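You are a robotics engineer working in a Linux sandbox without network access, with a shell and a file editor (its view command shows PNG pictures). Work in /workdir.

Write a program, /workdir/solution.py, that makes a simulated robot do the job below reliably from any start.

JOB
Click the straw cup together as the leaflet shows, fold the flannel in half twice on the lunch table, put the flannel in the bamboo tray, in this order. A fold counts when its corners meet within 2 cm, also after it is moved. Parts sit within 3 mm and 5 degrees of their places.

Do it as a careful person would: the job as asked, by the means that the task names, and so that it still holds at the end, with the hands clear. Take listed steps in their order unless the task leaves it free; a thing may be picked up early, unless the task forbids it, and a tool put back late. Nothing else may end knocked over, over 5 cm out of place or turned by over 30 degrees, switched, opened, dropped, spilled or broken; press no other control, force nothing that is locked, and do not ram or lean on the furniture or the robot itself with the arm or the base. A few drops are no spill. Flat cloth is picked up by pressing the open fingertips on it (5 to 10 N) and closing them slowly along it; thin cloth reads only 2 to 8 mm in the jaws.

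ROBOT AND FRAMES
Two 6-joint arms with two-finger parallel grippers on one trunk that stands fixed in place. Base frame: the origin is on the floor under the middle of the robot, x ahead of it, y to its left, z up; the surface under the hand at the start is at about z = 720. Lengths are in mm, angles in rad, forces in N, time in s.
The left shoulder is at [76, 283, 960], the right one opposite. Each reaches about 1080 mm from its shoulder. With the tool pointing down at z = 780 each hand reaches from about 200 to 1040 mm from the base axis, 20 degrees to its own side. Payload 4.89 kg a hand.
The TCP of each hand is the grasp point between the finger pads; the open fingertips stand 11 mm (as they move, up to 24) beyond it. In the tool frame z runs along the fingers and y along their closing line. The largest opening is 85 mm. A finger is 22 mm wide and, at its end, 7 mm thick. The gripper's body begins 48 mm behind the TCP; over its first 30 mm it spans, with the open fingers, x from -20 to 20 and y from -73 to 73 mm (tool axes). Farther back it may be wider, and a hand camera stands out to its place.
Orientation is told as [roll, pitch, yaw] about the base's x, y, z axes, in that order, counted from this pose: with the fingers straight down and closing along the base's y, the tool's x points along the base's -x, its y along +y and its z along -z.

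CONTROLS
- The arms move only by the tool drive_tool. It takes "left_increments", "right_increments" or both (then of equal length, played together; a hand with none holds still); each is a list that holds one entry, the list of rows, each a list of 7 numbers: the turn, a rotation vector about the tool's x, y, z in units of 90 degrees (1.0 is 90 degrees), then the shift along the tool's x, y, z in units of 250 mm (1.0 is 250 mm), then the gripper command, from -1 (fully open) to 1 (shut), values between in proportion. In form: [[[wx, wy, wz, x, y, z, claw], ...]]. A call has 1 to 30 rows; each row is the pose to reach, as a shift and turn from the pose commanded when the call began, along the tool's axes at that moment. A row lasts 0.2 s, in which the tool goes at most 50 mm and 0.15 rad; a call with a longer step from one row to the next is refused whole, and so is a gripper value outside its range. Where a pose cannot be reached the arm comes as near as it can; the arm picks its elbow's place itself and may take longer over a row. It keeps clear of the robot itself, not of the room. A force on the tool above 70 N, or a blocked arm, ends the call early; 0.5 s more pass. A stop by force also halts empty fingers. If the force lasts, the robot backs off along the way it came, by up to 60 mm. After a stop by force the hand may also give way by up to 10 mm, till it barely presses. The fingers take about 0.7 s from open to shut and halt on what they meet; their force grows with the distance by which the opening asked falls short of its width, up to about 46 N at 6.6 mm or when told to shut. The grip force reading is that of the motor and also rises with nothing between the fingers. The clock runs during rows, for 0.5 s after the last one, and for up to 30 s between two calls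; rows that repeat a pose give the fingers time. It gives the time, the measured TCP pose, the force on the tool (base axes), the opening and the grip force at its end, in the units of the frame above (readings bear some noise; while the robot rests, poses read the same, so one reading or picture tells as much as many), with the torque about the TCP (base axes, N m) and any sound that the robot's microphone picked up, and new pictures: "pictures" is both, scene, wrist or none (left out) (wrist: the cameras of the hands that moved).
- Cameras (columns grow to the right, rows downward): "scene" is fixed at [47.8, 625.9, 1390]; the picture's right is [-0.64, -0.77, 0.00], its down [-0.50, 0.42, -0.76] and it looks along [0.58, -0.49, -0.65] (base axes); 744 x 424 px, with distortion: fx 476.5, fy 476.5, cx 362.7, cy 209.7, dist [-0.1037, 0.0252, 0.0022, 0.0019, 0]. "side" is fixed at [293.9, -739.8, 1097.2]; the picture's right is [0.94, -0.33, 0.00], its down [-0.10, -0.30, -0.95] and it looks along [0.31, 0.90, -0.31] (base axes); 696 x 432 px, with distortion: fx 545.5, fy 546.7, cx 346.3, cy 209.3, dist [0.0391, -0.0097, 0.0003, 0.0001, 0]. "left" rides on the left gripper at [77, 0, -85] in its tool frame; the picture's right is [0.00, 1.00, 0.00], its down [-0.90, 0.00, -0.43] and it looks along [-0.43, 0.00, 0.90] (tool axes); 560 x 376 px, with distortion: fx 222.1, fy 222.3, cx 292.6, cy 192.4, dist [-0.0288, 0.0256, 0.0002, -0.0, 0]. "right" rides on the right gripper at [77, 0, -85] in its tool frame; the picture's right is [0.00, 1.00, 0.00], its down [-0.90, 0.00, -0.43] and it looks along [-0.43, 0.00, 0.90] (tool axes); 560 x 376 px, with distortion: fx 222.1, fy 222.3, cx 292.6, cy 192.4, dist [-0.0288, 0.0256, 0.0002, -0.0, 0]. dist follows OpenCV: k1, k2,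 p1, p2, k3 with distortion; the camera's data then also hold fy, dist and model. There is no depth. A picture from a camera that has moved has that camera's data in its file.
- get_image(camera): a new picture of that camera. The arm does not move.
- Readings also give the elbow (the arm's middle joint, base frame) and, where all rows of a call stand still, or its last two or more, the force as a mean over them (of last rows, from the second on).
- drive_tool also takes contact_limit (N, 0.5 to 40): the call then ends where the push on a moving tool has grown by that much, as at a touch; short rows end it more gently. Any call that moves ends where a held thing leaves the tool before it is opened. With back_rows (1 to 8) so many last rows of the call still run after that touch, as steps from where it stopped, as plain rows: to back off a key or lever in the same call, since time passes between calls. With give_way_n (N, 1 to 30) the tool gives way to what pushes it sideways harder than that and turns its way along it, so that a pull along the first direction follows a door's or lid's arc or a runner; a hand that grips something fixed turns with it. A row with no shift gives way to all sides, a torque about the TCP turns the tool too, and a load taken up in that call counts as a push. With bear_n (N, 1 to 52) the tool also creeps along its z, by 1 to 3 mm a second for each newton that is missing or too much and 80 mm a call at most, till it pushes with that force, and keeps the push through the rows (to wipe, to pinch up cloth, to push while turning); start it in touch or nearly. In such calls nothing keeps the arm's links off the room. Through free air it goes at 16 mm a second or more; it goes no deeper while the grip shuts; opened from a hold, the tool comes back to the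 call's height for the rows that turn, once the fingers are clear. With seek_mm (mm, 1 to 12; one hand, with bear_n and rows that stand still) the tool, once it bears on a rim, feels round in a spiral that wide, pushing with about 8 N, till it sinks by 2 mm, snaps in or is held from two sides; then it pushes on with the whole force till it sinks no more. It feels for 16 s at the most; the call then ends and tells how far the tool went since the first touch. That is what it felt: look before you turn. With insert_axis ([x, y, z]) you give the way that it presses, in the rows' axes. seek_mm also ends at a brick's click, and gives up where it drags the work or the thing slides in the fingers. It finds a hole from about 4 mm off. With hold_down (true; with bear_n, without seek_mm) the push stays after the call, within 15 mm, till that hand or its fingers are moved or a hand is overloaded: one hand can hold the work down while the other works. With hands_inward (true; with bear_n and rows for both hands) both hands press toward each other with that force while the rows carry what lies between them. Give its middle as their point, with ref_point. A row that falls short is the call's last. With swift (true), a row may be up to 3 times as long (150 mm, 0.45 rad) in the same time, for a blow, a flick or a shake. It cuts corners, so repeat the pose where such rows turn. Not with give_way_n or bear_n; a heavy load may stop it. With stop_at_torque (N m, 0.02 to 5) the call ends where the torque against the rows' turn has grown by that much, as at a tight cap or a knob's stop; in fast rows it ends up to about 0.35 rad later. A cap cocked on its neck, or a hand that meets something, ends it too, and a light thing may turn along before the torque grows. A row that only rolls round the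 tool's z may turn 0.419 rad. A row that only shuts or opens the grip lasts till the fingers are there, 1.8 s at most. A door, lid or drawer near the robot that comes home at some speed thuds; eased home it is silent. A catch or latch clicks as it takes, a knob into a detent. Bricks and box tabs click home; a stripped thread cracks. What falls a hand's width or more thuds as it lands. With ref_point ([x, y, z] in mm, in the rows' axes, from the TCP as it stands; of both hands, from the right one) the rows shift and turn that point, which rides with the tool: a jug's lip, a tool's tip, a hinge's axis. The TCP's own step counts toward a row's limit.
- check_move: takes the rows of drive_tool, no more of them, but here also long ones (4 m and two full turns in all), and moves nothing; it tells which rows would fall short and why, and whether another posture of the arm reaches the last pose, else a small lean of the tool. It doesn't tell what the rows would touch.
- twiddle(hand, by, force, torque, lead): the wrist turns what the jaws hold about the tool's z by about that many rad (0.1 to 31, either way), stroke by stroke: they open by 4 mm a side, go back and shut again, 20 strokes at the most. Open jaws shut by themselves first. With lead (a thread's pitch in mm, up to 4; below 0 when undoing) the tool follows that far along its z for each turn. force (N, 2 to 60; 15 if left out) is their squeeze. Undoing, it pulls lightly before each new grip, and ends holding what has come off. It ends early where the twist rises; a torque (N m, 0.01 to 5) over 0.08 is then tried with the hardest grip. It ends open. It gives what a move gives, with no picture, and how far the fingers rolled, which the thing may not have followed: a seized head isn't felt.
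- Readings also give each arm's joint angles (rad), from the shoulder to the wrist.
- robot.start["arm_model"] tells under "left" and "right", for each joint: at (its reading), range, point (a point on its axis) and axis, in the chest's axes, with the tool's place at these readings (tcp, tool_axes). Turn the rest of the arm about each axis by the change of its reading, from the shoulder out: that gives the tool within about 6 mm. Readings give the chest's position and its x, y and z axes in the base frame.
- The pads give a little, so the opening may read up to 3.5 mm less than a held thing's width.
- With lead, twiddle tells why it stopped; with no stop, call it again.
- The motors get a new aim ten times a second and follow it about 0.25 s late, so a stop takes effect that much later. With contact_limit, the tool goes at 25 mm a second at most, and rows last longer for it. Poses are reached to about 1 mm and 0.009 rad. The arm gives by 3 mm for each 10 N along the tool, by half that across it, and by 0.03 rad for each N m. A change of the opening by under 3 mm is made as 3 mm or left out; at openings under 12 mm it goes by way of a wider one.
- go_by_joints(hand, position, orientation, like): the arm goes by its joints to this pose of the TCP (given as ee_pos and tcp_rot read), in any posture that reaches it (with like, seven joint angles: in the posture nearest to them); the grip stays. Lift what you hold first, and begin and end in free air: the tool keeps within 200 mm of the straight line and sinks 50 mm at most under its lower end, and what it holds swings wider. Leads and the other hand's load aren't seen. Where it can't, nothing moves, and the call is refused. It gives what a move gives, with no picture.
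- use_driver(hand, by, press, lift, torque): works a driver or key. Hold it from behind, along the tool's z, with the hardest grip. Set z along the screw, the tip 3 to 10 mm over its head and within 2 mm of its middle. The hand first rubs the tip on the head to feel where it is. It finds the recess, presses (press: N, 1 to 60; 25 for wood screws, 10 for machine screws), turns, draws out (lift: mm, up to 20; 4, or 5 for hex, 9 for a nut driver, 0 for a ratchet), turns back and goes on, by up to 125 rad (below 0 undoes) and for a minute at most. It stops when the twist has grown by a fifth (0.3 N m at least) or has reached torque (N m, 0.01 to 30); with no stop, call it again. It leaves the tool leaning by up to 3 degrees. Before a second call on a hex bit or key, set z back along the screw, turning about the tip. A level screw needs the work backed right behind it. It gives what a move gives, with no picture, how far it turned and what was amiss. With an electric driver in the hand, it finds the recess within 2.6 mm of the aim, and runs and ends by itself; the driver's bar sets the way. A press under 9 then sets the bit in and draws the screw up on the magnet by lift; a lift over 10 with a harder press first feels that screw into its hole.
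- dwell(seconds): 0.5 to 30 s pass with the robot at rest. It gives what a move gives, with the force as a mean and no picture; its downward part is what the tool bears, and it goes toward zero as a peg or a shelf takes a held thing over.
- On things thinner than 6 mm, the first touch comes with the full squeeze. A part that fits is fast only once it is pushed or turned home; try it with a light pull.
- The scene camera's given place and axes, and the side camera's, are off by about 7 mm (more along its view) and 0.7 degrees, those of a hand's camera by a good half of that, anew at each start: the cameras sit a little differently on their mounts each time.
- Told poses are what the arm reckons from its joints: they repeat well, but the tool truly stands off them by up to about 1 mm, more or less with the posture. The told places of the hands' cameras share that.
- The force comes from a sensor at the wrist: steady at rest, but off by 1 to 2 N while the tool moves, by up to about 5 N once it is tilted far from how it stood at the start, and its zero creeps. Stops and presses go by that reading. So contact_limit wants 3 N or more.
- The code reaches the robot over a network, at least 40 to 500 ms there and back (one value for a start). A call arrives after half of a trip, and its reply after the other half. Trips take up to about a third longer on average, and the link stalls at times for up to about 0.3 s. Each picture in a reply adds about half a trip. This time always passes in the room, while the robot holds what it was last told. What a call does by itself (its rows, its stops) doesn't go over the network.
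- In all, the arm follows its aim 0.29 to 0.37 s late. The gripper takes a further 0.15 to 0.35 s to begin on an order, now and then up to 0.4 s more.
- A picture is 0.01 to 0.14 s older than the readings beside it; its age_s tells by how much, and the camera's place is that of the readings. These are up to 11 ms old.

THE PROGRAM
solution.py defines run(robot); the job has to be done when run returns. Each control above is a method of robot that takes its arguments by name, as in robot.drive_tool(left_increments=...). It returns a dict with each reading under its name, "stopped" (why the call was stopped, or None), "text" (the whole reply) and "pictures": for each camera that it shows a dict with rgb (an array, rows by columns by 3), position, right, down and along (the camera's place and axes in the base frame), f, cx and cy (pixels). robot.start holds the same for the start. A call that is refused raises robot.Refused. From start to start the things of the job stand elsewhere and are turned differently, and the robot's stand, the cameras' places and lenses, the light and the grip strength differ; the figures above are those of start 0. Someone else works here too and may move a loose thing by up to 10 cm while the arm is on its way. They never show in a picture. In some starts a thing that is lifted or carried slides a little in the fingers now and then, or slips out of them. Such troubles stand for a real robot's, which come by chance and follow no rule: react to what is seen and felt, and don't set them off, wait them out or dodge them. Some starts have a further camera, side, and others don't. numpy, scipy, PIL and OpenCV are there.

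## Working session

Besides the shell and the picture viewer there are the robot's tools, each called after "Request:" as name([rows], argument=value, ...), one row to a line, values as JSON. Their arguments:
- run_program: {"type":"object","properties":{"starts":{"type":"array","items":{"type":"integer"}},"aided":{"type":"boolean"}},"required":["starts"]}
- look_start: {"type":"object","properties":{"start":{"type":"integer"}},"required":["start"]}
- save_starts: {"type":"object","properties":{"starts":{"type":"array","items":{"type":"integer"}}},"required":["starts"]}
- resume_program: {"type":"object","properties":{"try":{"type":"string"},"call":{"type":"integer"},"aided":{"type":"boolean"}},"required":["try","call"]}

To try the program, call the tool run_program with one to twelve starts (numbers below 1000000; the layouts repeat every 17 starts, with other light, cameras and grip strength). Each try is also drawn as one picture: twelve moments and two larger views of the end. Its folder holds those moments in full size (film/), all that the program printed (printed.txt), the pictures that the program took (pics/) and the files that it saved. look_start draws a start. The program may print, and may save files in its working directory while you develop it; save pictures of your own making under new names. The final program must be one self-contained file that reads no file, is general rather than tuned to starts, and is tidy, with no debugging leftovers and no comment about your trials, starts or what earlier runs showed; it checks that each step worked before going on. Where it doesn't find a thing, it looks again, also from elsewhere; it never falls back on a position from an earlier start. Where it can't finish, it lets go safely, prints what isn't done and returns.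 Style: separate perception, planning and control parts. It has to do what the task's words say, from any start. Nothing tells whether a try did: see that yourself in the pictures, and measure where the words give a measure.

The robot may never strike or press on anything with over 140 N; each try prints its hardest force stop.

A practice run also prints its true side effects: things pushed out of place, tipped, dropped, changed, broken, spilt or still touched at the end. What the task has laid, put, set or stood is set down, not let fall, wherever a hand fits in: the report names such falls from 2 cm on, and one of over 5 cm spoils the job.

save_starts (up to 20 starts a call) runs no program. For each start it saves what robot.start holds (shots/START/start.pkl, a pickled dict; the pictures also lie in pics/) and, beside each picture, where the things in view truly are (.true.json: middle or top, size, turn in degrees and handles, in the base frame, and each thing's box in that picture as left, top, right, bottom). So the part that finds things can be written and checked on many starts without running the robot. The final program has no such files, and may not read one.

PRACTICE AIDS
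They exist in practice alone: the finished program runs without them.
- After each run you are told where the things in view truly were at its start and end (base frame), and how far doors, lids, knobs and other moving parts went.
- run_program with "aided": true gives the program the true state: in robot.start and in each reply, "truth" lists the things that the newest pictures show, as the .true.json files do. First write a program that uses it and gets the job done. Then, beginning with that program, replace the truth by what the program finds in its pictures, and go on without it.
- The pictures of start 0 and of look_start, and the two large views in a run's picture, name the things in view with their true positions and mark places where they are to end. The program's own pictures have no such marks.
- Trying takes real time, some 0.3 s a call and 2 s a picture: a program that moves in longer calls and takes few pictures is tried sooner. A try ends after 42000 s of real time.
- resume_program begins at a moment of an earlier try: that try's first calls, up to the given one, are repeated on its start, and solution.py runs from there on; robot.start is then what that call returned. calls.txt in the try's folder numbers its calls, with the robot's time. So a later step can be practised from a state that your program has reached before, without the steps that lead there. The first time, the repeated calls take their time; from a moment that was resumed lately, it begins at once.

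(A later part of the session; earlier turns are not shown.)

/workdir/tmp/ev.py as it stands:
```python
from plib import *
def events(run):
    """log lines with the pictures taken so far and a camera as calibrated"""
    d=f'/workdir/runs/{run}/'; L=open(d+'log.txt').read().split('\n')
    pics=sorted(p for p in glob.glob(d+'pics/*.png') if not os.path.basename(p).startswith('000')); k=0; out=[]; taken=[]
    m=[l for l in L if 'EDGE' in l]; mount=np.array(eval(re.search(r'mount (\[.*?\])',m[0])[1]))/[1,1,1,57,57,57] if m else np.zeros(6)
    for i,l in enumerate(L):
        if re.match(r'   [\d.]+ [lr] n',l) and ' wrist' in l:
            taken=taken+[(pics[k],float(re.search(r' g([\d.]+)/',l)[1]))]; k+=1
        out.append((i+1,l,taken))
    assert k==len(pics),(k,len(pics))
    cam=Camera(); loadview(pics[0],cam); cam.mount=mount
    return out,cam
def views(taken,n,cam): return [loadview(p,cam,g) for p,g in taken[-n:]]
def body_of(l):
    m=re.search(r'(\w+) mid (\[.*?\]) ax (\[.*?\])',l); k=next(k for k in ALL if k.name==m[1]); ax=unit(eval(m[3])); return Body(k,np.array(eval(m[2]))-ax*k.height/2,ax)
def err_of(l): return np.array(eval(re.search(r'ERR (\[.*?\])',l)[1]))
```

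```bash
cd /workdir && cat src/g_control.py; cat tmp/build.py; cat tmp/var.py; cat tmp/t11.py; cat tmp/fs2.py; cat tmp/sum.sh
```

```text
# ---------------------------------------------------------------------------
# Control
# ---------------------------------------------------------------------------

class Arm:
    """One arm: its readings, the pose last commanded, and its simple moves."""

    def __init__(self, rig, side):
        self.rig, self.side, self.camera = rig, side, Camera()
        self.base = at(rig.robot.start['arm_model'][side]['point'][0], 0)
        self.aim = Way(self.tcp, self.tool_axes, WIDE_OPEN)

    def reading(self, name):
        return np.array(self.rig.readings[f'{self.side}_{name}'], float)

    @property
    def tcp(self):
        return self.reading('ee_pos') - self.rig.table_height * Z

    @property
    def tool_axes(self):
        return Rotation.from_euler('xyz', self.reading('tcp_rot')).as_matrix() @ pointing_down(0)

    @property
    def gap(self):
        return float(self.reading('finger_gap'))

    @property
    def force(self):
        return self.reading('contact_force')

    @property
    def laden(self):
        return self.gap > 1.5 and self.reading('grip_force') > 4

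    @property
    def yaw(self):
        return attitude(self.aim.axes, heading(self.aim.place - self.base))[1]

    def take_pose_as_aim(self):
        self.aim = Way(self.tcp, self.tool_axes, self.aim.opening)

    def row(self, way):
        turning = Rotation.from_matrix(self.aim.axes.T @ way.axes).as_rotvec() / (np.pi / 2)
        shift = (way.place - self.aim.place) @ self.aim.axes / 250
        return [float(v) for v in (*turning, *shift, np.clip(1 - 2 * way.opening / WIDE_OPEN, -1, 1))]

    def between(self, start, end, count):
        """Poses from one to another, turning the way that the wrist's last joint allows."""
        (lean, yaw), (last_lean, last_yaw) = (attitude(w.axes, heading(w.place - self.base)) for w in (start, end))
        return [Way(start.place + t * (end.place - start.place),
                    Rotation.from_rotvec(lean + t * (last_lean - lean)).as_matrix()
                    @ pointing_down(yaw + t * (last_yaw - yaw)), end.opening)
                for t in np.arange(1, count + 1) / count]

    def rows_needed(self, start, end, step):
        axes = [start.axes] + [way.axes for way in self.between(start, end, 6)]
        turning = 6 * max(Rotation.from_matrix(a.T @ b).magnitude() for a, b in zip(axes, axes[1:]))
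        return max(1, int(np.ceil(max(np.linalg.norm(end.place - start.place) / step, turning / .135))))

    def can_reach(self, *ways):
        rows, start = [], self.aim
        for way in ways:
            way = way._replace(opening=self.aim.opening)
            rows += [self.row(w) for w in self.between(start, way, 4)]
            start = way
        return 'short' not in self.rig.robot.check_move(**{f'{self.side}_increments': [rows]})['text']

    def go(self, *ways, **options):
        return self.rig.drive({self: ways}, **options)

    def look(self, *ways, **options):
        """Move, come to rest and take a picture."""
        self.go(*(ways or [Way()]), hold=2, pictures='wrist', **options)
        return View(self.rig.pictures[self.side], self.camera, self.rig.table_height,
                    self.tcp, self.tool_axes, self.gap)

    def risen(self, level):
        return within_reach(self.aim._replace(place=at(self.aim.place, max(level, self.aim.place[2]))), self.base)

    def over_to(self, way, level=TRAVEL_LEVEL):
        """The ways that rise to a level, cross, and come down to a pose, or as near to it as the arm reaches."""
        level = max(level, min(self.aim.place[2], way.place[2]))
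        above = way._replace(place=at(way.place, max(level, way.place[2])))
        return [self.risen(level), within_reach(above, self.base), within_reach(way, self.base)]

    def shift(self, by, **options):
        return self.go(Way(self.aim.place + by), **options)

    def touch(self, place, force, step=4):
        """Move toward a place; tells whether something was met on the way."""
        return self.go(Way(place), step=step, contact_limit=force)

    def centre(self, point, target):
        """Bring a point of the tool frame exactly above a target."""
        for _ in range(3):
            error = (target - self.tcp - self.tool_axes @ point) * [1, 1, 0]
            if np.linalg.norm(error) < .25:
                break
            self.shift(error, hold=1)

    def press(self, force, resting, until):
        """Push down, by steps, till the force has grown this much or a condition holds; then ease off."""
        start = self.tcp[2]
        for share in (.5, .8, 1, 1, 1):
            missing = share * force - (self.force[2] - resting)
            if until() or start - self.tcp[2] > 9 or (share == 1 and missing < 2):
                break
            self.shift(-GIVE * abs(self.aim.axes[2, 2]).clip(.5) * max(missing, 2) * Z, step=3, hold=1)
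        for _ in range(3):
            if self.force[2] - resting > 4:
                self.shift(GIVE * (self.force[2] - resting) * Z)

    def tap_for_hole(self, rim):
        """Set a long part down at ever more places around, where dragging its tip would only swing it.

        rim is the hand's level when the tip meets the rim.
        """
        middle = self.aim.place
        around = [radius * towards(angle) for radius, count in ((1.8, 6), (3.6, 12)) for angle in np.arange(count) * 360 / count]
        for offset in [0 * X] + around:
            self.go(Way(at(self.aim.place, rim + 4)), Way(at(middle + offset, rim + 4)), hold=1)
            if not self.touch(at(middle + offset, rim - 10), 3.5, step=1.5):
                return

    def feel_for_hole(self):
        self.go(Way(), hold=2, bear_n=12, seek_mm=4, insert_axis=[float(v) for v in -Z @ self.aim.axes])
        self.shift(Z * GIVE * max(self.force[2], 0))
        self.take_pose_as_aim()

    def let_go(self):
        """Set down whatever the fingers hold, open them and rise."""
        if self.aim.opening == WIDE_OPEN and self.tcp[2] > TRAVEL_LEVEL:
            return
        self.take_pose_as_aim()
        if self.laden:
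            self.touch(at(self.aim.place, 28), 5)
        self.go(Way(opening=min(self.gap + 24, WIDE_OPEN)), hold=2, lenient=True)
        self.go(self.risen(TRAVEL_LEVEL), step=25, lenient=True)


class Rig:
    """The robot: plays ways as rows, for one arm or both together."""

    def __init__(self, robot):
        self.robot, self.readings, self.pictures = robot, robot.start, {}
        self.table_height, self.clicks = TABLE_HEIGHT, 0
        self.left, self.right = Arm(self, 'left'), Arm(self, 'right')

    def set_table_level(self, z):
        self.table_height += z
        for arm in (self.left, self.right):
            arm.aim = arm.aim._replace(place=arm.aim.place - z * Z)

    def drive(self, paths, step=45, hold=0, pictures=None, lenient=False, **options):
        """Tells whether the move was stopped; a stop that the options do not ask for is a Trouble."""
        poses = {arm: [arm.aim] for arm in paths}
        for ways in zip(*paths.values()):
            ends = {arm: Way(*(old if new is None else new for old, new in zip(poses[arm][-1], way)))
                    for arm, way in zip(paths, ways)}
            count = max(arm.rows_needed(poses[arm][-1], ends[arm], step) for arm in paths)
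            for arm in paths:
                poses[arm] += arm.between(poses[arm][-1], ends[arm], count)
        poses = {arm: rows[1:] + rows[-1:] * hold for arm, rows in poses.items()}
        while any(poses.values()):
            count = min(self._rows_for_a_call(arm, rows) for arm, rows in poses.items())
            wanted = {'pictures': pictures} if pictures and all(len(rows) == count for rows in poses.values()) else {}
            stopped = self._play({arm: rows[:count] for arm, rows in poses.items()}, lenient, **options, **wanted)
            loosened = re.search(r'row (\d+).*left the tool', str(stopped))
            if loosened:        # whether the hold is lost is told by the opening, after the move
                return self.drive({arm: rows[max(int(loosened[1]) - 1, 0):] for arm, rows in poses.items()},
                                  step, 0, pictures, lenient, **options)
            if stopped and not (options or lenient):
                raise Trouble(f'a move was stopped: {stopped}')
            if stopped:
                return True
            poses = {arm: rows[count:] for arm, rows in poses.items()}
        return False

    @staticmethod
    def _rows_for_a_call(arm, rows):
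        turned = [Rotation.from_matrix(arm.aim.axes.T @ way.axes).magnitude() for way in rows[:30]]
        return next((i for i, angle in enumerate(turned) if angle > 2.9), len(turned))

    def _play(self, poses, lenient, **options):
        rows = {f'{arm.side}_increments': [[arm.row(way) for way in ways]] for arm, ways in poses.items()}
        try:
            reply = self.robot.drive_tool(**rows, **options)
        except self.robot.Refused as refusal:
            raise Trouble(f'a move was refused: {refusal}') from refusal
        self.readings, self.pictures = reply, reply.get('pictures', {})
        self.clicks += any(sound in str(reply.get('heard', '')) for sound in ('snap', 'click'))
        for arm, ways in poses.items():
            arm.aim = ways[-1]
        short = [arm for arm in poses if f'{arm.side} hand out of reach' in reply['text']]
        for arm in poses:
            adrift = np.linalg.norm(arm.force) < 2.5 and np.linalg.norm(arm.tcp - arm.aim.place) > 2
            if reply['stopped'] or short or adrift:
                arm.take_pose_as_aim()
        if short and not lenient:
            raise Trouble(f'the {short[0].side} hand does not reach')
        return reply['stopped'] or bool(short)


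def persist(rig, step, tries, recover=None):
    """Run a step till it ends without a Trouble; after each one the hands let go, and recover prepares the next try."""
    for attempt in range(tries):
        try:
            if attempt and recover:
                recover()
            return step()
        except Trouble:
            for arm in (rig.left, rig.right):
                arm.let_go()
            if attempt == tries - 1:
                raise


import glob,sys
src=''.join(open(f).read() for f in sorted(glob.glob('/workdir/src/[a-y]_*.py')))
for extra in sys.argv[1:]: src+=open(f'/workdir/tmp/{extra}.py').read()
open('/workdir/solution.py','w').write(src); compile(src,'solution.py','exec'); print(len(src.split('\n')),'lines')
_ORDER = [0,1,3,4,5,6,7,8,9,10,12,15]
_CAP = 390
def _variant(k):
    i = _ORDER.index(k) if k in _ORDER else 0
    V = dict(zip(('FIRST_FOLD_LINE', 'FIRST_FOLD_SKEW'), [(147, 0), (151, 0), (149, 2.5)][i % 3]))
    globals().update(V); log('VAR', k, V)
_look = Arm.look
def _look2(s, *a, **k):
    v = _look(s, *a, **k)
    if s.side == 'left' and s.gap < 20: _cloth('lifted')
    return v
Arm.look = _look2
from cases import *
kinds=sys.argv[1].split(','); limit=int(sys.argv[2])
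for run in sys.argv[3:]:
    out=[]
    for i,k,V,truth,tilt,l in cases(run,kinds,limit):
        t0=time.time(); b=search(k,V,lambda p: abs(p[0]-truth[0])<280 and abs(p[1]-truth[1])<350)
        out.append(f'{i}{k.name[:2]}n{len(V)}:'+('NONE' if b is None else f'{distance(b.middle,truth):.0f}/{b.middle[2]-truth[2]:.0f} t{b.tilt:.0f}/{tilt} {agreement(b,V):.2f}'))
    print(run[4:],' | '.join(out),flush=True)
import sys,glob,re,numpy as np
for d in sorted(glob.glob(f'/workdir/runs/{sys.argv[1]}_start*')):
    L=open(d+'/log.txt').read().split('\n'); out=[]; stage=None; prev=''; var=''
    for l in L:
        if l.startswith('VAR'): var=re.sub(r"[{}' ]|FIRST_FOLD_|CORNER_","",l[4:])
        m=re.match(r'>> (spread|fold_once|fold_again|put_in_tray)',l)
        if m: stage=m[1]; out.append('\n   '+stage[:6]+':'); first=True
        if not stage: continue
        if l.startswith('<< feel'): out.append('f'+'/'.join(f'{float(x):.0f}' for x in re.findall(r'-?\d+\.\d+',l)))
        if l.startswith('<< pinch'): out.append('g'+re.search(r' g([\d.]+)/',prev)[1])
        if l.startswith('!! ') and not l.startswith('!! pinch'): out.append('!!'+l.split(':')[-1][-22:])
        if re.match(r'   [\d.]+ [lr] n',l): prev=l
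        if l.startswith('<< observe'): obs=l
        if l.startswith('   CLOTH seen'):
            C=np.array(eval(re.search(r'\[\[.*?\]\]',l)[0])); top=re.search(r'top ([\d.]+)',l)[1]; op=re.search(r'open ([\d.]+)',l)[1]
            sides=re.search(r'sides (\[.*?\]) rag (\d+)',obs); s=str([int(x) for x in eval(sides[1])]).replace(' ','')+'r'+sides[2]
            if stage=='spread': out.append(f'({op} t{top[:-2]}'+(f' {s}' if float(op)>.8 else '')+')')
            elif stage=='fold_once': out.append(f'g{C[3,0]-C[0,0]:.0f},{C[2,0]-C[1,0]:.0f} s{C[0,1]-C[3,1]:.0f},{C[1,1]-C[2,1]:.0f} t{top[:-2]} {s}')
            elif stage=='put_in_tray' and first: first=False
            else:
                c=np.array(eval(re.search(r' c (\[.*?\])',l)[1])); n=C[:,:2].mean(0)-c; a=np.arctan2(n[1],n[0])-np.radians(135)
                D=(C[[0,1,2],:2]-C[3,:2])@np.array([[np.cos(a),-np.sin(a)],[np.sin(a),np.cos(a)]])*[-1,1]
                out.append(f"MAX {l.split('max ')[1]} {str(D.round().astype(int).tolist()).replace(' ','')} z{str(C[[3,0,1,2],2].astype(int).tolist()).replace(' ','')} t{top[:-2]} {s}")
    print(d.split('/')[-1],var,' '.join(out))
#!/bin/bash
# summary of a batch's cup logs
for d in /workdir/runs/$1_start*; do echo "== $(basename $d) $(grep -h '^DROPS\|^REAL' $d/log.txt | tr '\n' ' ') $(grep -h EDGE $d/log.txt | head -1 | sed 's/.*mount/mount/')"
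python3 - $d/log.txt <<'P'
import sys,re
L=open(sys.argv[1]).read().split('\n'); out=[]; last=None
for i,l in enumerate(L):
    if l.startswith('>> add'): out.append('|'+l[7:])
    elif l.startswith('!!'):
        m=l.split(': ',1)[1]
        if m!=last: out.append(f'[{i+1}:{m.replace("a move was stopped: stopped in ","").replace("(right hand): the ","")[:46]}]')
        last=m; continue
    elif l.startswith('DROPPED'): out.append('DROP')
    elif l.startswith('>> take_stock'): out.append('stock')
    elif l.startswith('>> feel'): out.append('seek')
    elif ' 3.5 stopped' in l and out and 'straw' in [o[1:] for o in out if o[0]=='|'][-1:]: out.append('tap')
    elif l.startswith('>> spread'): break
    elif l.startswith('>> lay_aside'): out.append('aside')
    elif l.startswith('>> press_from'): out.append('top')
    elif l.startswith('<< lower_into_cup  False'): out.append('rim')
    elif l.startswith('   AGREE') and float(l.split()[1])<.45: out.append(f'ag{l.split()[1]}{l.split()[2][:2]}')
    elif l.startswith('<< look_closely'):
        m=re.search(r'ERR \[(.*)\] tilt (\d+)/(\d+)',l)
        if m:
            e=[float(x) for x in m[1].split(',')]
            if max(map(abs,e))>2.6 or abs(int(m[2])-int(m[3]))>5: out.append(f'ERR{i+1}{e}t{m[2]}/{m[3]}')
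            elif int(m[3])>5: out.append(f't{m[3]}')
    elif 'Traceback' in l: out.append('CRASH')
    if 'heard' in l: out.append(l.split('heard: ')[-1][:5])
    if l.startswith('>>'): last=None
print('  ',' '.join(out))
P
done
```

```bash
cd /workdir && cat tmp/dbg.py; cat tmp/cases.py; cat tmp/ed.py; cat tmp/plib.py
```

```text
# ======== debugging tail ========
import time as _time, builtins as _b, traceback as _tb
np.set_printoptions(precision=1, suppress=True, linewidth=250)
_T = {}; _T0 = _time.time(); _RIG = []
_TN = dict(holder='holder', liner='liner', band='band', lid='lid', straw='blue', mouthpiece='mouth', cover='green')
def log(*a):
    with open('log.txt', 'a') as f: _b.print(*a, file=f)
def _truth(n):
    return next((t for k, t in _T.items() if n in k), None)
def _l(v, d=1): return np.round(np.asarray(v, float), d).tolist()
def _fmt(x):
    if isinstance(x, Kind): return x.name
    if isinstance(x, Body):
        t = _truth(_TN[x.kind.name]); s = f'{x.kind.name} mid {_l(x.middle)} ax {_l(x.axis, 3)}'
        if t and np.linalg.norm(x.foot) > 250:
            s += f" ERR {_l(x.point(36 if x.kind is HOLDER else x.kind.height / 2) - np.array(t['centre']) + 720 * Z)} tilt {x.tilt:.0f}/{t['tilt']}"
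        return s
    if isinstance(x, Way): return f'Way({_l(x.place)} yaw {attitude(x.axes, 0)[1]:.0f} lean {angle_between(-Z, x.axes[:, 2]):.0f})'
    if isinstance(x, Patch): return f'Patch(whole {x.whole} area {x.area / 292 ** 2:.3f} c {_l(x.centre[:2], 0)} hd {x.heading:.1f} sides {_l(x.sides(), 0)} rag {x.raggedness():.0f} corners {_l(x.corners()[:, :2], 0)})'
    if isinstance(x, Rectangle): return f'Rect({_l(x.centre)} {x.heading})'
    if isinstance(x, Tip): return f'Tip({_l(x.place[:2], 0)} {heading(x.inward):.0f} f{x.fault:.0f})'
    if isinstance(x, (tuple, list)): return '(' + ', '.join(_fmt(y) for y in x) + ')'
    if isinstance(x, np.ndarray): return str(_l(x))
    if isinstance(x, float): return f'{x:.2f}'
    if isinstance(x, Arm): return x.side
    if isinstance(x, (int, bool, str, type(None), np.bool_)): return str(x)
    return '.'
def _cloth(tag):
    t = _truth('flannel')
    if t:
        C = np.array(t['own_corners']); log(f'   CLOTH {tag}', _l(C - 720 * Z, 0), 'open', t['lies_open'], 'top', t['top_z'] - 720, 'c', t['centre'][:2], 'max', round(max(distance(a, b) for a in C for b in C)))
def _trace(owner, name, after=None):
    f = owner[name] if isinstance(owner, dict) else getattr(owner, name)
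    def g(*a, **k):
        if not isinstance(owner, dict): log(f'>> {name}', *(_fmt(x) for x in a[1:]))
        try: r = f(*a, **k)
        except Trouble as e:
            log(f'!! {name}: {e}'); raise
        if r is not None or isinstance(owner, dict): log(f'<< {name}', _fmt(a[0]) if isinstance(owner, dict) else '', _fmt(r))
        if after: after(a, r)
        return r
    if isinstance(owner, dict): owner[name] = g
    else: setattr(owner, name, g)
_play = Rig._play
def _play2(s, poses, lenient, **o):
    r = _play(s, poses, lenient, **o); R = s.readings
    for t in R.get('truth', []): _T[t['name']] = t
    extra = ' | '.join(l for l in R['text'].split('\n') if not any(k in l.split(':')[0] for k in ('time_s', 'ee_pos', 'tcp_rot', 'contact_force', 'mean force', 'ft_torque', 'finger_gap', 'grip_force', 'joint angles', 'elbow', 'joints allow', 'chest', 'stops so far', 'stopped')))
    for a, w in poses.items():
        log(f"   {R['time_s']} {a.side[0]} n{len(w)} {_l(w[-1].place)} > {_l(a.tcp)} y{a.yaw:.0f} l{angle_between(-Z, a.tool_axes[:, 2]):.0f} F{_l(a.force)} g{a.gap}/{R[a.side + '_grip_force']}", *o.values(), str(r or '')[:75], extra)
    return r
Rig._play = _play2
def _parts(a, r):
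    for n, k in _TN.items():
        t = _truth(k)
        if t: log('   TRUE', n, _l(np.array(t['centre']) - 720 * Z, 0), t['yaw'], t['tilt'], _l(np.array(t['foot_top_z']) - 720, 0))
def _one(a, r):
    k = a[1].kind if isinstance(a[1], Body) else a[1]; arm = a[0].arm
    if isinstance(r, Body): log('   HELD', _fmt(r.carried(arm.tcp, arm.tool_axes)))
    else: log('   SEEN', _fmt(a[0].scene.bodies[k]))
def _surveyed(a, r):
    s = a[0].scene; t = _truth('lunch'); log('   EDGE', s.edge, t and s.edge - t['top'][0], 'board', _fmt(s.board), _truth('board') and _truth('board')['centre'], 'mount', _l(a[0].arm.camera.mount * [1, 1, 1, 57, 57, 57], 2), 'table', a[0].rig.table_height)
    for b in s.bodies.values(): log('   SEEN', _fmt(b))
_ag = agreement
def _ag2(b, views, lowest=None):
    import sys
    r = _ag(b, views, lowest)
    if sys._getframe(1).f_code.co_name in ('sight_cup', 'is_still_there'): log(f'   AGREE {r:.2f}', _fmt(b))
    return r
agreement = _ag2
for _n in ('search', 'search_seated', 'find_flannel', 'find_rectangle'): _trace(globals(), _n)
_trace(Lookout, 'survey', _surveyed); _trace(Lookout, 'take_stock', _surveyed); _trace(CupJob, 'bring_over_cup', _one); _trace(CupJob, 'assemble', _parts); _trace(Lookout, 'sight_cup', _one); _trace(CupJob, 'aim_straw', _one)
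for _n in ('look_closely', 'search_widely'): _trace(Lookout, _n)
for _n in ('reach_for', 'move_holder', 'pick_up', 'lower_into_cup', 'press_from_above', 'add', 'put_back', 'lay_aside'): _trace(CupJob, _n)
for _n in ('let_go', 'feel_for_hole', 'tap_for_hole', 'press'): _trace(Arm, _n)
_trace(FlannelJob, 'observe', lambda a, r: _cloth('seen'))
for _n in ('corners_to_lift', 'spread', 'fold_once', 'fold_again', 'put_in_tray', 'feel_heights', 'pinch'): _trace(FlannelJob, _n)
_trace(FlannelJob, 'find_tray', lambda a, r: log('   TRUE tray', _truth('bamboo') and (_truth('bamboo')['centre'], _truth('bamboo')['yaw'] % 90)))
_run = run
def run(robot):
    for t in robot.start.get('truth', []): _T[t['name']] = t
    try: _MAIN(robot)
    except Exception: log(_tb.format_exc()); raise
    finally: log('REAL', round(_time.time() - _T0))
_MAIN = _run
from ev import *
def cases(run,kinds,limit=3,lying=None):
    E,cam=events(run); n_of={}
    for j,(i,l,t) in enumerate(E):
        m=re.match(r'<< search (\w+) ',l)
        if not m or m[1] not in kinds: continue
        near=sorted((abs(jj-j)+(1000 if any(x[1].startswith(('DROPPED','>> bring','>> lay')) for x in E[min(j,jj):max(j,jj)]) else 0),jj) for jj,e in enumerate(E) if f'{m[1]} mid' in e[1] and 'ERR' in e[1] and abs(jj-j)<150)
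        if not near or near[0][0]>1000: continue
        tl=E[near[0][1]][1]; truth=body_of(tl).middle-err_of(tl); tilt=int(re.search(r'tilt \d+/(\d+)',tl)[1])
        if m[1]=='holder': truth[2]=23
        if lying is not None and lying!=(tilt>40): continue
        ctx=next(e[1] for e in E[j::-1] if e[1].startswith('>> ')); cal=any('EDGE' in e[1] for e in E[:j])
        n=2 if 'look_closely' in ctx else 1 if 'widely' in ctx else 3 if cal or any(' g14' in e[1] or ' g13' in e[1] for e in E[:j]) else 2
        key=(m[1],n,cal)
        n_of[key]=n_of.get(key,0)+1
        if n_of[key]>limit: continue
        c=cam
        if not cal: c=Camera(); c.gains=cam.gains
        V=views(t,n,c); k=next(k for k in ALL if k.name==m[1])
        if max(v.clear[tuple(np.clip(v.project(truth)[::-1],0,v.size[::-1]-1).astype(int))] for v in V)==0: continue
        yield i,k,V,truth,tilt,l
def sub(f,a,b,n=1):
    f='/workdir/'+f; s=open(f).read(); assert s.count(a)>=1,(f,a); assert n is None or s.count(a)==n,(f,a,s.count(a)); open(f,'w').write(s.replace(a,b))
def cut(f,a,b,new):
    f='/workdir/'+f; s=open(f).read(); i=s.index(a); j=s.index(b,i+1) if b else len(s); open(f,'w').write(s[:i]+new+s[j:])
import sys,json,time,glob,os,re
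sys.path.insert(0,'/workdir/tmp'); sys.path.insert(0,'/workdir')
src=''.join(open(f).read() for f in sorted(glob.glob('/workdir/src/[a-y]_*.py')))
open('/workdir/tmp/lib.py','w').write(src)
from lib import *
from mont import mont
np.set_printoptions(precision=2,suppress=True,linewidth=200)
CAM_AT=np.array([77,0,-85.]); CAM_AX=np.array([[0,1,0],[-.9034,0,-.4288],[-.4288,0,.9034]]).T
def loadview(path,cam,gap=85,table=720):
    d=json.load(open(path.replace('.png','.json'))); d['rgb']=cv2.imread(path)[:,:,::-1]
    A=np.array([d['right'],d['down'],d['along']]).T; u,_,v=np.linalg.svd(A@CAM_AX.T); R=u@v
    return View(d,cam,table,np.array(d['position'])-table*Z-R@CAM_AT,R,gap)
def bgr(view): return np.ascontiguousarray((view.rgb[...,::-1]*200).clip(0,255).astype(np.uint8))
def crop(view,body,size=300,edges=True,lowest=0):
    q=view.project(body.surface()); m=(q.min(0)+q.max(0))/2; h=(q.max(0)-q.min(0)).max()/2+10; S=size/2/h
    M=np.array([[S,0,size/2-S*m[0]],[0,S,size/2-S*m[1]]]); im=cv2.warpAffine(bgr(view),M,(size,size),flags=cv2.INTER_CUBIC)
    L=outline(body,view,lowest)
    for u,o in zip(L.pixels@M[:,:2].T+M[:,2],L.outer): cv2.circle(im,tuple(int(v*16) for v in u),14,(0,0,255) if o else (255,0,255),-1,cv2.LINE_AA,4)
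    if edges:
        for u in find_edges(body,view,1.2,lowest)[1]@M[:,:2].T+M[:,2]: cv2.circle(im,tuple(int(v*16) for v in u),10,(0,255,0),-1,cv2.LINE_AA,4)
    return im
ALL=(HOLDER,)+PARTS
TN=dict(holder='holder',liner='liner',band='band',lid='lid',straw='blue',mouthpiece='mouth',cover='green')
```

```bash
cd /workdir && bash tmp/sum.sh 018; grep -n "add lid" -A60 runs/018_start23/log.txt | cut -c1-220 | head -120
```

```text
== 018_start17 REAL 4051  mount [-2.83, 2.81, 7.21, -0.02, -0.19, -0.07] table 720.0
   [58:row 16 held thing left the tool; the commanded] stock |liner |band |lid seek snap |straw |mouthpiece ag0.38st [302:the mouthpiece has slipped out of the fingers] stock |mouthpiece [330:the right hand does not reach] stock |mouthpiece t102 top snap |cover seek snap
== 018_start18 REAL 3082  mount [1.25, 0.34, -11.52, -0.22, 0.27, 0.1] table 720.0
   |liner |band |lid snap |straw |mouthpiece ag0.38st snap |cover seek snap
== 018_start19 REAL 5835  mount [-1.09, 1.65, -5.32, -0.16, -0.25, -0.15] table 720.0
   |liner |band |lid seek snap |straw |mouthpiece ag0.38st snap |cover seek snap
== 018_start20 REAL 3901  mount [2.02, 1.57, 5.4, -0.03, 0.13, 0.06] table 720.0
   |liner ag0.32li |band |lid seek snap |straw |mouthpiece ag0.35st snap |cover snap
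== 018_start21 REAL 1045  mount [3.28, -1.69, -5.2, -0.2, -0.5, -0.28] table 720.0
   [58:row 7 held thing left the tool; the commanded ] stock [100:row 4 held thing left the tool; the commanded ] stock [142:row 3 held thing left the tool; the commanded ] stock [184:row 5 held thing left the tool; the commanded ] stock [226:row 4 held thing left the tool; the commanded ]
== 018_start22 REAL 4420  mount [2.9, 1.51, -0.69, 0.14, 0.45, 0.18] table 720.0
   [69:row 4 held thing left the tool; the commanded ] stock [109:row 2 held thing left the tool; the commanded ] stock stock [173:row 6 held thing left the tool; the commanded ] stock |liner [243:the liner is nowhere to be seen] stock |liner [290:the liner is nowhere to be seen] stock |liner [337:the liner is nowhere to be seen] stock |liner [384:the liner is nowhere to be seen] stock |liner stock [464:the liner is nowhere to be seen] stock |liner [511:the liner is nowhere to be seen] [518:the liner is nowhere to be seen]
== 018_start23 REAL 3983  mount [2.17, 1.29, -1.78, -0.3, 0.05, -0.0] table 720.0
   |liner |band |lid seek snap rim ag-0.03li [198:the holder is nowhere to be seen] [203:the holder is nowhere to be seen] stock [225:the holder is nowhere to be seen] stock [245:the holder is nowhere to be seen] stock [265:the holder is nowhere to be seen] stock [285:the holder is nowhere to be seen] stock [305:the holder is nowhere to be seen] [309:the holder is nowhere to be seen]
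== 018_start24 REAL 3583  mount [3.33, -0.74, -8.24, -0.19, 0.03, -0.03] table 720.0
   |liner |band t13 |lid snap |straw tap tap tap tap |mouthpiece ag0.43st t102 seek top snap |cover seek snap
== 018_start25 REAL 7710  mount [-4.32, -0.28, -3.58, -0.2, 0.23, 0.16] table 720.0
   |liner ag0.39li |band |lid snap |straw |mouthpiece ag0.36st seek rim ag0.36st snap |cover snap
== 018_start27 REAL 3019  mount [0.1, 2.9, 2.33, 0.03, -0.17, -0.06] table 720.0
   |liner t12 [94:row 4 held thing left the tool; the commanded ] stock |liner t90 ag0.44li top [177:row 1 held thing left the tool; the commanded ] stock |liner top [207:the liner is not on the cup] stock |liner top [244:row 1 held thing left the tool; the commanded ] stock |liner top [284:row 1 held thing left the tool; the commanded ] stock |liner top [323:row 1 held thing left the tool; the commanded ] [329:row 1 held thing left the tool; the commanded ]
== 018_start28 REAL 3971  mount [0.94, 3.84, -1.56, -0.0, 0.07, 0.02] table 720.0
   |liner ag0.38li |band ag0.08ba stock |lid seek snap |straw |mouthpiece ag0.42st snap |cover seek snap
== 018_start29 REAL 4267  mount [-1.49, -1.79, 2.36, 0.03, 0.09, 0.05] table 720.0
   |liner ag0.42li |band |lid snap |straw |mouthpiece snap |cover snap
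150:>> add lid
151->> pick_up lid
152->> reach_for lid
153->> look_closely lid
154-   200.2 r n14 [672.8, -120.8, 90.0] > [673.1, -120.8, 88.7] y30 l0 F[0.3, 0.6, 0.1] g60.3/0.1 wrist  
155-   202.7 r n6 [714.8, -193.5, 90.0] > [714.5, -193.5, 88.8] y30 l0 F[0.2, 0.7, 0.1] g60.3/0.0 wrist  
156-   205.2 r n6 [654.9, -179.7, 90.0] > [655.1, -179.3, 89.0] y30 l0 F[0.0, 0.5, -0.1] g60.3/0.1 wrist  
157-<< search lid lid mid [654.7, -179.7, 21.2] ax [0.013, 0.013, 1.0] ERR [-1.3, -0.7, -0.8] tilt 1/0
158-<< look_closely  lid mid [654.6, -179.7, 22.0] ax [0.0, 0.0, 1.0] ERR [-1.4, -0.7, 0.0] tilt 0/0
159-   208.0 r n3 [654.6, -179.7, 90.0] > [655.2, -179.3, 89.0] y30 l0 F[0.0, 0.3, -0.3] g48.4/0.1  
160-   210.9 r n9 [654.6, -179.7, 47.3] > [654.9, -179.1, 46.2] y30 l0 F[0.5, 0.6, 0.1] g48.4/0.2 6  
161-   212.6 r n3 [654.6, -179.7, 47.3] > [654.9, -179.1, 46.3] y30 l0 F[0.1, 0.6, -0.2] g48.4/0.0 wrist  
162-   AGREE 0.88 lid mid [654.9, -179.6, 22.0] ax [0.032, 0.018, 0.999] ERR [-1.1, -0.6, 0.0] tilt 2/0
163-<< reach_for  (lid mid [654.6, -179.7, 22.0] ax [0.0, 0.0, 1.0] ERR [-1.4, -0.7, 0.0] tilt 0/0, Way([654.6, -179.7, 47.3] yaw 30 lean 0))
164-   215.0 r n2 [654.6, -179.7, 47.3] > [654.7, -180.2, 46.5] y30 l0 F[0.2, 0.3, 0.4] g20.4/42.1  
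165-<< pick_up  (lid mid [-0.2, 0.0, 24.5] ax [0.0, 0.0, -1.0], Way([654.6, -179.7, 47.3] yaw 30 lean 0))
166->> bring_over_cup lid mid [-0.2, 0.0, 24.5] ax [0.0, 0.0, -1.0]
167->> sight_cup liner . 38.50
168-   219.3 r n16 [622.1, -431.7, 154.5] > [622.0, -431.9, 153.5] y-0 l0 F[0.5, 0.2, -0.1] g20.4/41.8 wrist  
169-   AGREE 0.94 liner mid [545.1, -431.6, 53.0] ax [0.0, 0.0, 1.0] ERR [-0.9, -0.6, 0.0] tilt 0/0
170-<< sight_cup  .
171-   SEEN liner mid [545.1, -431.6, 53.0] ax [0.0, 0.0, 1.0] ERR [-0.9, -0.6, 0.0] tilt 0/0
172-<< bring_over_cup  lid mid [-1.1, -0.0, 24.2] ax [0.01, -0.0, -1.0]
173-   HELD lid mid [623.1, -431.9, 129.2] ax [-0.008, -0.002, 1.0] ERR [0.1, 0.1, 8.2] tilt 0/2
174->> lower_into_cup lid mid [-1.1, -0.0, 24.2] ax [0.01, -0.0, -1.0]
175-   221.8 r n5 [544.2, -431.5, 152.3] > [543.6, -430.8, 151.5] y0 l1 F[0.1, 0.4, -0.5] g20.4/41.6  
176-   223.5 r n3 [544.2, -431.5, 140.3] > [544.5, -431.5, 144.8] y-0 l1 F[-0.1, 0.3, -0.5] g20.4/41.5 5 stopped in row 3 (right hand): the force on the tool changed by as much as  
177->> feel_for_hole
178-   227.5 r n3 [544.5, -431.5, 144.8] > [545.3, -431.6, 135.6] y0 l1 F[-0.2, 0.4, 3.7] g20.4/41.3 12 4 [-0.013999542671148512, 0.00499948917673762, 0.9998895028516753] stopped in row 3 (right hand): it sank and bears 
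179-   228.8 r n1 [545.3, -431.6, 136.7] > [545.3, -431.6, 136.0] y0 l1 F[0.2, 0.0, 1.2] g20.4/42.0  
180-<< lower_into_cup  False
181-   230.3 r n2 [545.3, -431.6, 161.0] > [545.5, -431.8, 160.2] y0 l1 F[0.5, 0.1, -0.9] g20.4/41.7  
182->> bring_over_cup lid mid [-1.1, -0.0, 24.2] ax [0.01, -0.0, -1.0]
183->> sight_cup liner . 38.25
184-   233.1 r n7 [621.3, -431.6, 154.2] > [621.5, -431.8, 153.0] y-0 l1 F[-0.7, 0.1, -1.4] g20.4/41.7 wrist  
185-   AGREE -0.03 liner mid [546.5, -431.8, 53.0] ax [0.0, 0.0, 1.0] ERR [-75.5, 0.2, -17.0] tilt 0/1
186-<< search_seated liner None
187->> search_widely holder
188-   236.9 r n11 [600.0, -210.0, 335.0] > [600.3, -210.0, 334.7] y-0 l0 F[0.0, 0.3, -1.3] g20.4/41.9 wrist  
189-<< search_seated liner None
190-   240.1 r n8 [600.0, -210.0, 335.0] > [600.2, -210.5, 334.7] y-0 l25 F[0.8, -0.1, -2.0] g20.4/42.2 wrist  
191-<< search_seated liner None
192-   243.9 r n11 [520.0, -480.0, 335.0] > [520.1, -480.3, 334.3] y0 l15 F[0.8, 0.5, -1.5] g20.4/41.8 wrist  
193-<< search_seated liner None
194-   248.3 r n14 [650.0, -50.0, 335.0] > [650.9, -50.0, 334.1] y30 l10 F[0.3, -0.5, -1.2] g20.4/41.8 wrist  
195-<< search_seated liner None
196-   253.3 r n17 [600.0, -350.0, 335.0] > [600.2, -349.9, 334.3] y-70 l10 F[0.0, 0.9, -1.1] g20.4/42.3 wrist  
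197-<< search_seated liner None
198-!! search_widely: the holder is nowhere to be seen
199-!! sight_cup: the holder is nowhere to be seen
200-!! bring_over_cup: the holder is nowhere to be seen
201->> put_back lid Way([654.6, -179.7, 47.3] yaw 30 lean 0)
202-   258.6 r n18 [654.6, -179.7, 62.3] > [658.6, -178.5, 125.2] y30 l0 F[-0.3, -0.4, 6.2] g20.4/41.5 stopped in row 18 (right hand): the force on the tool passed its limit at 1 
203-!! add: the holder is nowhere to be seen
204->> let_go
205->> let_go
206-   260.0 r n25 [658.6, -178.5, 28.0] > [658.4, -178.4, 125.3] y30 l0 F[0.6, -0.2, 2.2] g20.4/41.7 5 stopped in row 3 (right hand): the force on the tool changed by as much as  
207-   262.1 r n3 [658.4, -178.4, 125.3] > [658.4, -178.4, 125.3] y30 l1 F[0.3, -0.1, 0.3] g44.4/0.0  
208-   264.0 r n4 [658.4, -178.4, 215.0] > [658.3, -178.5, 214.9] y30 l1 F[-0.2, 0.3, -0.1] g44.4/0.2  
209->> take_stock
210-   268.9 r n19 [656.7, -327.7, 245.0] > [656.8, -327.8, 244.6] y-80 l0 F[0.4, 0.6, -0.3] g85.3/0.1 wrist  
```

```bash
cd /workdir && sed -n 160,212p runs/018_start27/log.txt | cut -c1-200; echo; sed -n 285,335p runs/018_start17/log.txt | cut -c1-200
```

```text
   177.0 r n2 [547.5, -463.0, 83.0] > [547.4, -462.6, 86.1] y-90 l68 F[-5.1, 2.9, 10.5] g58.4/43.4  
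   178.1 r n2 [547.5, -463.0, 82.2] > [547.1, -462.3, 85.7] y-90 l68 F[-4.5, 3.3, 13.6] g58.4/43.7  
   179.0 r n1 [547.5, -463.0, 85.7] > [547.7, -463.1, 86.6] y-90 l68 F[-3.6, 1.4, 4.9] g58.4/43.2  
   180.5 r n2 [547.5, -463.0, 85.7] > [547.5, -463.1, 85.7] y-90 l68 F[-3.2, -0.4, 2.6] g81.9/0.2  
   182.8 r n8 [547.4, -412.1, 186.7] > [547.7, -412.4, 186.5] y-90 l68 F[-2.6, -0.2, 2.0] g81.9/0.0  
>> press_from_above liner .
   188.1 r n23 [547.5, -463.0, 179.5] > [547.6, -463.7, 179.8] y67 l8 F[-0.5, 0.3, 0.4] g51.2/0.0  
   189.8 r n5 [547.5, -469.9, 140.5] > [547.9, -470.0, 140.9] y88 l0 F[-0.2, 0.4, 0.4] g51.2/0.0  
   192.1 r n7 [547.5, -469.9, 112.5] > [549.0, -470.3, 117.8] y89 l0 F[-0.1, 0.1, 1.3] g51.2/0.4 6 stopped in row 7 (right hand): the force on the tool changed by as much as  
>> press 22.00 0.40 .
   193.4 r n3 [549.0, -470.3, 114.8] > [548.4, -470.0, 117.4] y89 l0 F[0.0, 0.5, 4.5] g51.7/1.4  
   194.7 r n3 [549.0, -470.3, 110.7] > [548.5, -470.1, 116.1] y89 l0 F[-0.5, 1.0, 12.3] g52.1/3.2  
   196.7 r n3 [549.0, -470.3, 107.7] > [548.0, -470.3, 115.8] y89 l0 F[-2.4, 0.9, 19.3] g51.7/3.5  
   197.8 r n2 [549.0, -470.3, 106.8] > [548.6, -470.4, 116.0] y89 l0 F[-1.5, 0.5, 21.3] g49.1/5.5  
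   198.7 r n1 [549.0, -470.3, 113.0] > [548.1, -470.4, 116.6] y89 l0 F[-0.1, -0.5, 9.1] g48.3/0.7  
   199.6 r n1 [549.0, -470.3, 115.6] > [548.4, -470.2, 117.4] y89 l0 F[-0.5, 0.3, 3.7] g48.1/0.1  
   200.4 r n1 [549.0, -470.3, 155.6] > [548.1, -470.2, 155.4] y89 l0 F[0.0, 0.1, -0.8] g51.2/0.6 stopped in row 1 (right hand): the held thing left the tool; the commanded  
!! press_from_above: a move was stopped: stopped in row 1 (right hand): the held thing left the tool; the commanded pose is now the measured one
!! add: a move was stopped: stopped in row 1 (right hand): the held thing left the tool; the commanded pose is now the measured one
>> let_go
>> let_go
   201.9 r n3 [548.1, -470.2, 155.4] > [548.0, -470.2, 155.8] y89 l0 F[-0.6, 0.3, -0.7] g75.2/0.1  
   203.2 r n3 [548.1, -470.2, 215.0] > [547.4, -470.0, 215.6] y89 l0 F[-0.4, 0.3, -0.5] g75.2/0.0  
>> take_stock
   208.5 r n23 [643.2, -375.6, 245.0] > [642.7, -375.4, 245.0] y-76 l0 F[-0.4, 0.1, -0.1] g85.3/0.1  
   210.0 r n4 [647.5, -371.3, 245.0] > [647.5, -370.7, 244.9] y-84 l0 F[-0.5, 0.0, 0.2] g85.3/0.0 wrist  
   214.0 r n16 [663.0, -351.8, 245.0] > [663.3, -351.3, 245.5] y6 l0 F[-0.2, -0.2, 0.0] g85.3/0.1 wrist  
   218.0 r n16 [643.6, -336.3, 245.0] > [643.0, -336.2, 245.1] y96 l0 F[0.2, 0.1, -0.4] g85.3/0.1 wrist  
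<< search_seated liner liner mid [546.9, -471.9, 53.0] ax [0.0, 0.0, 1.0] ERR [-0.1, 0.1, 0.0] tilt 0/0
<< search band band mid [737.7, -312.9, 15.6] ax [0.01, -0.006, 1.0] ERR [0.7, 0.1, 0.6] tilt 1/0
<< search lid lid mid [651.0, -218.1, 19.5] ax [0.016, 0.031, 0.999] ERR [1.0, 1.9, -2.5] tilt 2/0
<< search straw straw mid [745.9, -390.0, 69.3] ax [-0.006, -0.002, 1.0] ERR [0.9, -0.0, -0.7] tilt 0/0
<< search mouthpiece mouthpiece mid [645.5, -304.4, 21.5] ax [0.005, -0.001, 1.0] ERR [0.5, 0.6, -1.5] tilt 0/0
<< search cover cover mid [650.3, -374.9, 41.8] ax [-0.002, -0.0, 1.0] ERR [0.3, 0.1, -0.2] tilt 0/0
<< find_rectangle (., ., .) Rect([696.6, -296.2, 8.0] 0.0)
   EDGE 447.0 -403.0 board Rect([696.6, -296.2, 8.0] 0.0) [695.0, -295.0, 742.0] mount [0.1, 2.9, 2.33, 0.03, -0.17, -0.06] table 720.0
   SEEN holder mid [546.9, -471.9, 23.0] ax [0.0, 0.0, 1.0] ERR [-0.1, 0.1, 0.0] tilt 0/0
   SEEN band mid [737.7, -312.9, 15.6] ax [0.01, -0.006, 1.0] ERR [0.7, 0.1, 0.6] tilt 1/0
   SEEN lid mid [651.0, -218.1, 19.5] ax [0.016, 0.031, 0.999] ERR [1.0, 1.9, -2.5] tilt 2/0
   SEEN straw mid [745.9, -390.0, 69.3] ax [-0.006, -0.002, 1.0] ERR [0.9, -0.0, -0.7] tilt 0/0
   SEEN mouthpiece mid [645.5, -304.4, 21.5] ax [0.005, -0.001, 1.0] ERR [0.5, 0.6, -1.5] tilt 0/0
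   SEEN cover mid [650.3, -374.9, 41.8] ax [-0.002, -0.0, 1.0] ERR [0.3, 0.1, -0.2] tilt 0/0
   SEEN liner mid [546.9, -471.9, 53.0] ax [0.0, 0.0, 1.0] ERR [-0.1, 0.1, 0.0] tilt 0/0
>> add liner
>> press_from_above liner .
   228.1 r n7 [546.9, -471.9, 140.5] > [546.4, -471.6, 140.8] y88 l0 F[-0.3, 0.0, 0.3] g51.2/0.0  
   230.2 r n7 [546.9, -471.9, 112.5] > [547.3, -471.5, 117.3] y88 l0 F[-1.3, 1.1, 10.2] g51.7/2.0 6  
!! press_from_above: the liner is not on the cup
!! add: the liner is not on the cup
>> let_go
>> let_go
   232.8 r n3 [547.3, -471.5, 117.3] > [547.5, -471.5, 116.9] y88 l0 F[-0.3, 0.1, 0.0] g76.0/0.0  
   234.2 r n4 [547.3, -471.5, 215.0] > [546.1, -472.0, 210.8] y88 l0 F[0.0, 0.2, -0.8] g76.0/0.0  

   318.7 r n6 [518.9, -306.6, 117.0] > [518.4, -306.7, 116.8] y-75 l0 F[0.3, 0.0, -0.2] g60.3/0.1 wrist  
   320.9 r n6 [547.8, -252.2, 117.0] > [548.3, -252.4, 116.7] y-75 l0 F[0.4, -0.3, -0.3] g60.3/0.0 wrist  
<< search mouthpiece mouthpiece mid [548.1, -251.5, 21.8] ax [-0.003, 0.008, 1.0] ERR [0.1, 0.5, -1.2] tilt 1/0
<< look_closely  mouthpiece mid [548.0, -251.4, 23.0] ax [0.0, 0.0, 1.0] ERR [-0.0, 0.6, 0.0] tilt 0/0
   324.6 r n3 [548.0, -251.4, 117.0] > [548.4, -251.3, 116.7] y-75 l0 F[0.2, 0.2, -0.2] g38.5/0.0  
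   328.8 r n17 [548.0, -251.4, 34.5] > [548.4, -251.2, 34.2] y-75 l0 F[0.0, 0.0, 0.0] g38.5/0.0 6  
   330.2 r n3 [548.0, -251.4, 34.5] > [548.4, -251.2, 34.4] y-75 l0 F[0.1, -0.3, 0.2] g38.5/0.0 wrist  
   AGREE 0.95 mouthpiece mid [548.3, -251.5, 23.0] ax [-0.011, 0.014, 1.0] ERR [0.3, 0.5, 0.0] tilt 1/0
<< reach_for  (mouthpiece mid [548.0, -251.4, 23.0] ax [0.0, 0.0, 1.0] ERR [-0.0, 0.6, 0.0] tilt 0/0, Way([548.0, -251.4, 34.5] yaw -75 lean 0))
   332.2 r n2 [548.0, -251.4, 34.5] > [548.4, -251.2, 34.3] y-75 l0 F[-0.1, -0.1, 0.0] g14.8/46.1  
<< pick_up  (mouthpiece mid [-0.1, 0.0, 11.3] ax [0.0, 0.0, -1.0], Way([548.0, -251.4, 34.5] yaw -75 lean 0))
>> bring_over_cup mouthpiece mid [-0.1, 0.0, 11.3] ax [0.0, 0.0, -1.0]
>> sight_cup straw . 26.30
   336.9 r n19 [524.7, -425.8, 185.3] > [524.2, -425.5, 184.5] y-0 l0 F[0.5, 0.5, -0.2] g11.5/40.3 wrist  
   AGREE 0.38 straw mid [448.0, -425.6, 79.0] ax [0.0, 0.0, 1.0] ERR [-0.0, 0.4, 0.0] tilt 0/0
<< sight_cup  .
   SEEN straw mid [448.0, -425.6, 79.0] ax [0.0, 0.0, 1.0] ERR [-0.0, 0.4, 0.0] tilt 0/0
!! bring_over_cup: the mouthpiece has slipped out of the fingers
!! add: the mouthpiece has slipped out of the fingers
>> let_go
>> let_go
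   343.9 r n30 [524.2, -425.5, 67.1] > [524.5, -425.5, 67.8] y-0 l0 F[0.2, -0.2, 0.1] g11.5/40.4 5  
   345.7 r n10 [524.2, -425.5, 28.0] > [524.1, -425.9, 54.7] y-0 l0 F[0.5, -0.1, 0.0] g11.5/40.1 5 stopped in row 5 (right hand): the force on the tool changed by as much as  
   347.5 r n3 [524.1, -425.9, 54.7] > [524.1, -425.9, 54.7] y-0 l0 F[0.4, -0.2, -0.3] g35.5/0.0  
   349.8 r n7 [524.1, -425.9, 215.0] > [524.4, -425.7, 215.9] y-0 l0 F[0.2, 0.3, -0.5] g35.5/0.0  
>> take_stock
   353.4 r n14 [553.1, -323.0, 245.0] > [553.6, -323.2, 245.0] y-77 l0 F[0.6, -0.4, -0.2] g85.1/0.1 wrist  
   357.8 r n16 [566.2, -301.8, 245.0] > [566.8, -301.5, 245.1] y13 l0 F[0.1, -0.4, -0.1] g85.1/0.0 wrist  
   362.0 r n16 [545.1, -288.7, 245.0] > [545.2, -288.7, 245.3] y103 l0 F[0.8, 0.2, -0.4] g85.1/0.1 wrist  
<< search_seated lid lid mid [448.4, -426.2, 103.0] ax [0.0, 0.0, 1.0] ERR [0.4, -0.2, 0.0] tilt 0/0
<< search mouthpiece mouthpiece mid [515.7, -426.3, 15.1] ax [0.203, -0.002, 0.979] ERR [-0.3, 4.7, 8.1] tilt 12/102
<< search cover cover mid [549.9, -322.1, 40.9] ax [-0.0, 0.001, 1.0] ERR [0.9, -0.1, -1.1] tilt 0/0
<< find_rectangle (., ., .) Rect([597.5, -247.8, 8.0] 177.5)
   EDGE 348.0 -402.0 board Rect([597.5, -247.8, 8.0] 177.5) [598.0, -245.0, 742.0] mount [-2.83, 2.81, 7.21, -0.02, -0.19, -0.07] table 720.0
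   SEEN holder mid [448.4, -426.2, 23.0] ax [0.0, 0.0, 1.0] ERR [0.4, -1.2, 0.0] tilt 0/0
   SEEN cover mid [549.9, -322.1, 40.9] ax [-0.0, 0.001, 1.0] ERR [0.9, -0.1, -1.1] tilt 0/0
   SEEN liner mid [448.4, -426.2, 53.0] ax [0.0, 0.0, 1.0] ERR [0.4, -0.2, 0.0] tilt 0/0
   SEEN band mid [448.4, -426.2, 53.0] ax [0.0, 0.0, 1.0] ERR [0.4, -0.2, 0.0] tilt 0/0
   SEEN lid mid [448.4, -426.2, 103.0] ax [0.0, 0.0, 1.0] ERR [0.4, -0.2, 0.0] tilt 0/0
   SEEN straw mid [448.4, -426.2, 79.0] ax [0.0, 0.0, 1.0] ERR [-0.6, -0.2, 0.0] tilt 0/0
   SEEN mouthpiece mid [515.7, -426.3, 15.1] ax [0.203, -0.002, 0.979] ERR [-0.3, 4.7, 8.1] tilt 12/102
>> add mouthpiece
>> pick_up mouthpiece
>> reach_for mouthpiece
>> look_closely mouthpiece
!! look_closely: the right hand does not reach
!! reach_for: the right hand does not reach
!! pick_up: the right hand does not reach
!! add: the right hand does not reach
>> let_go
>> let_go
```

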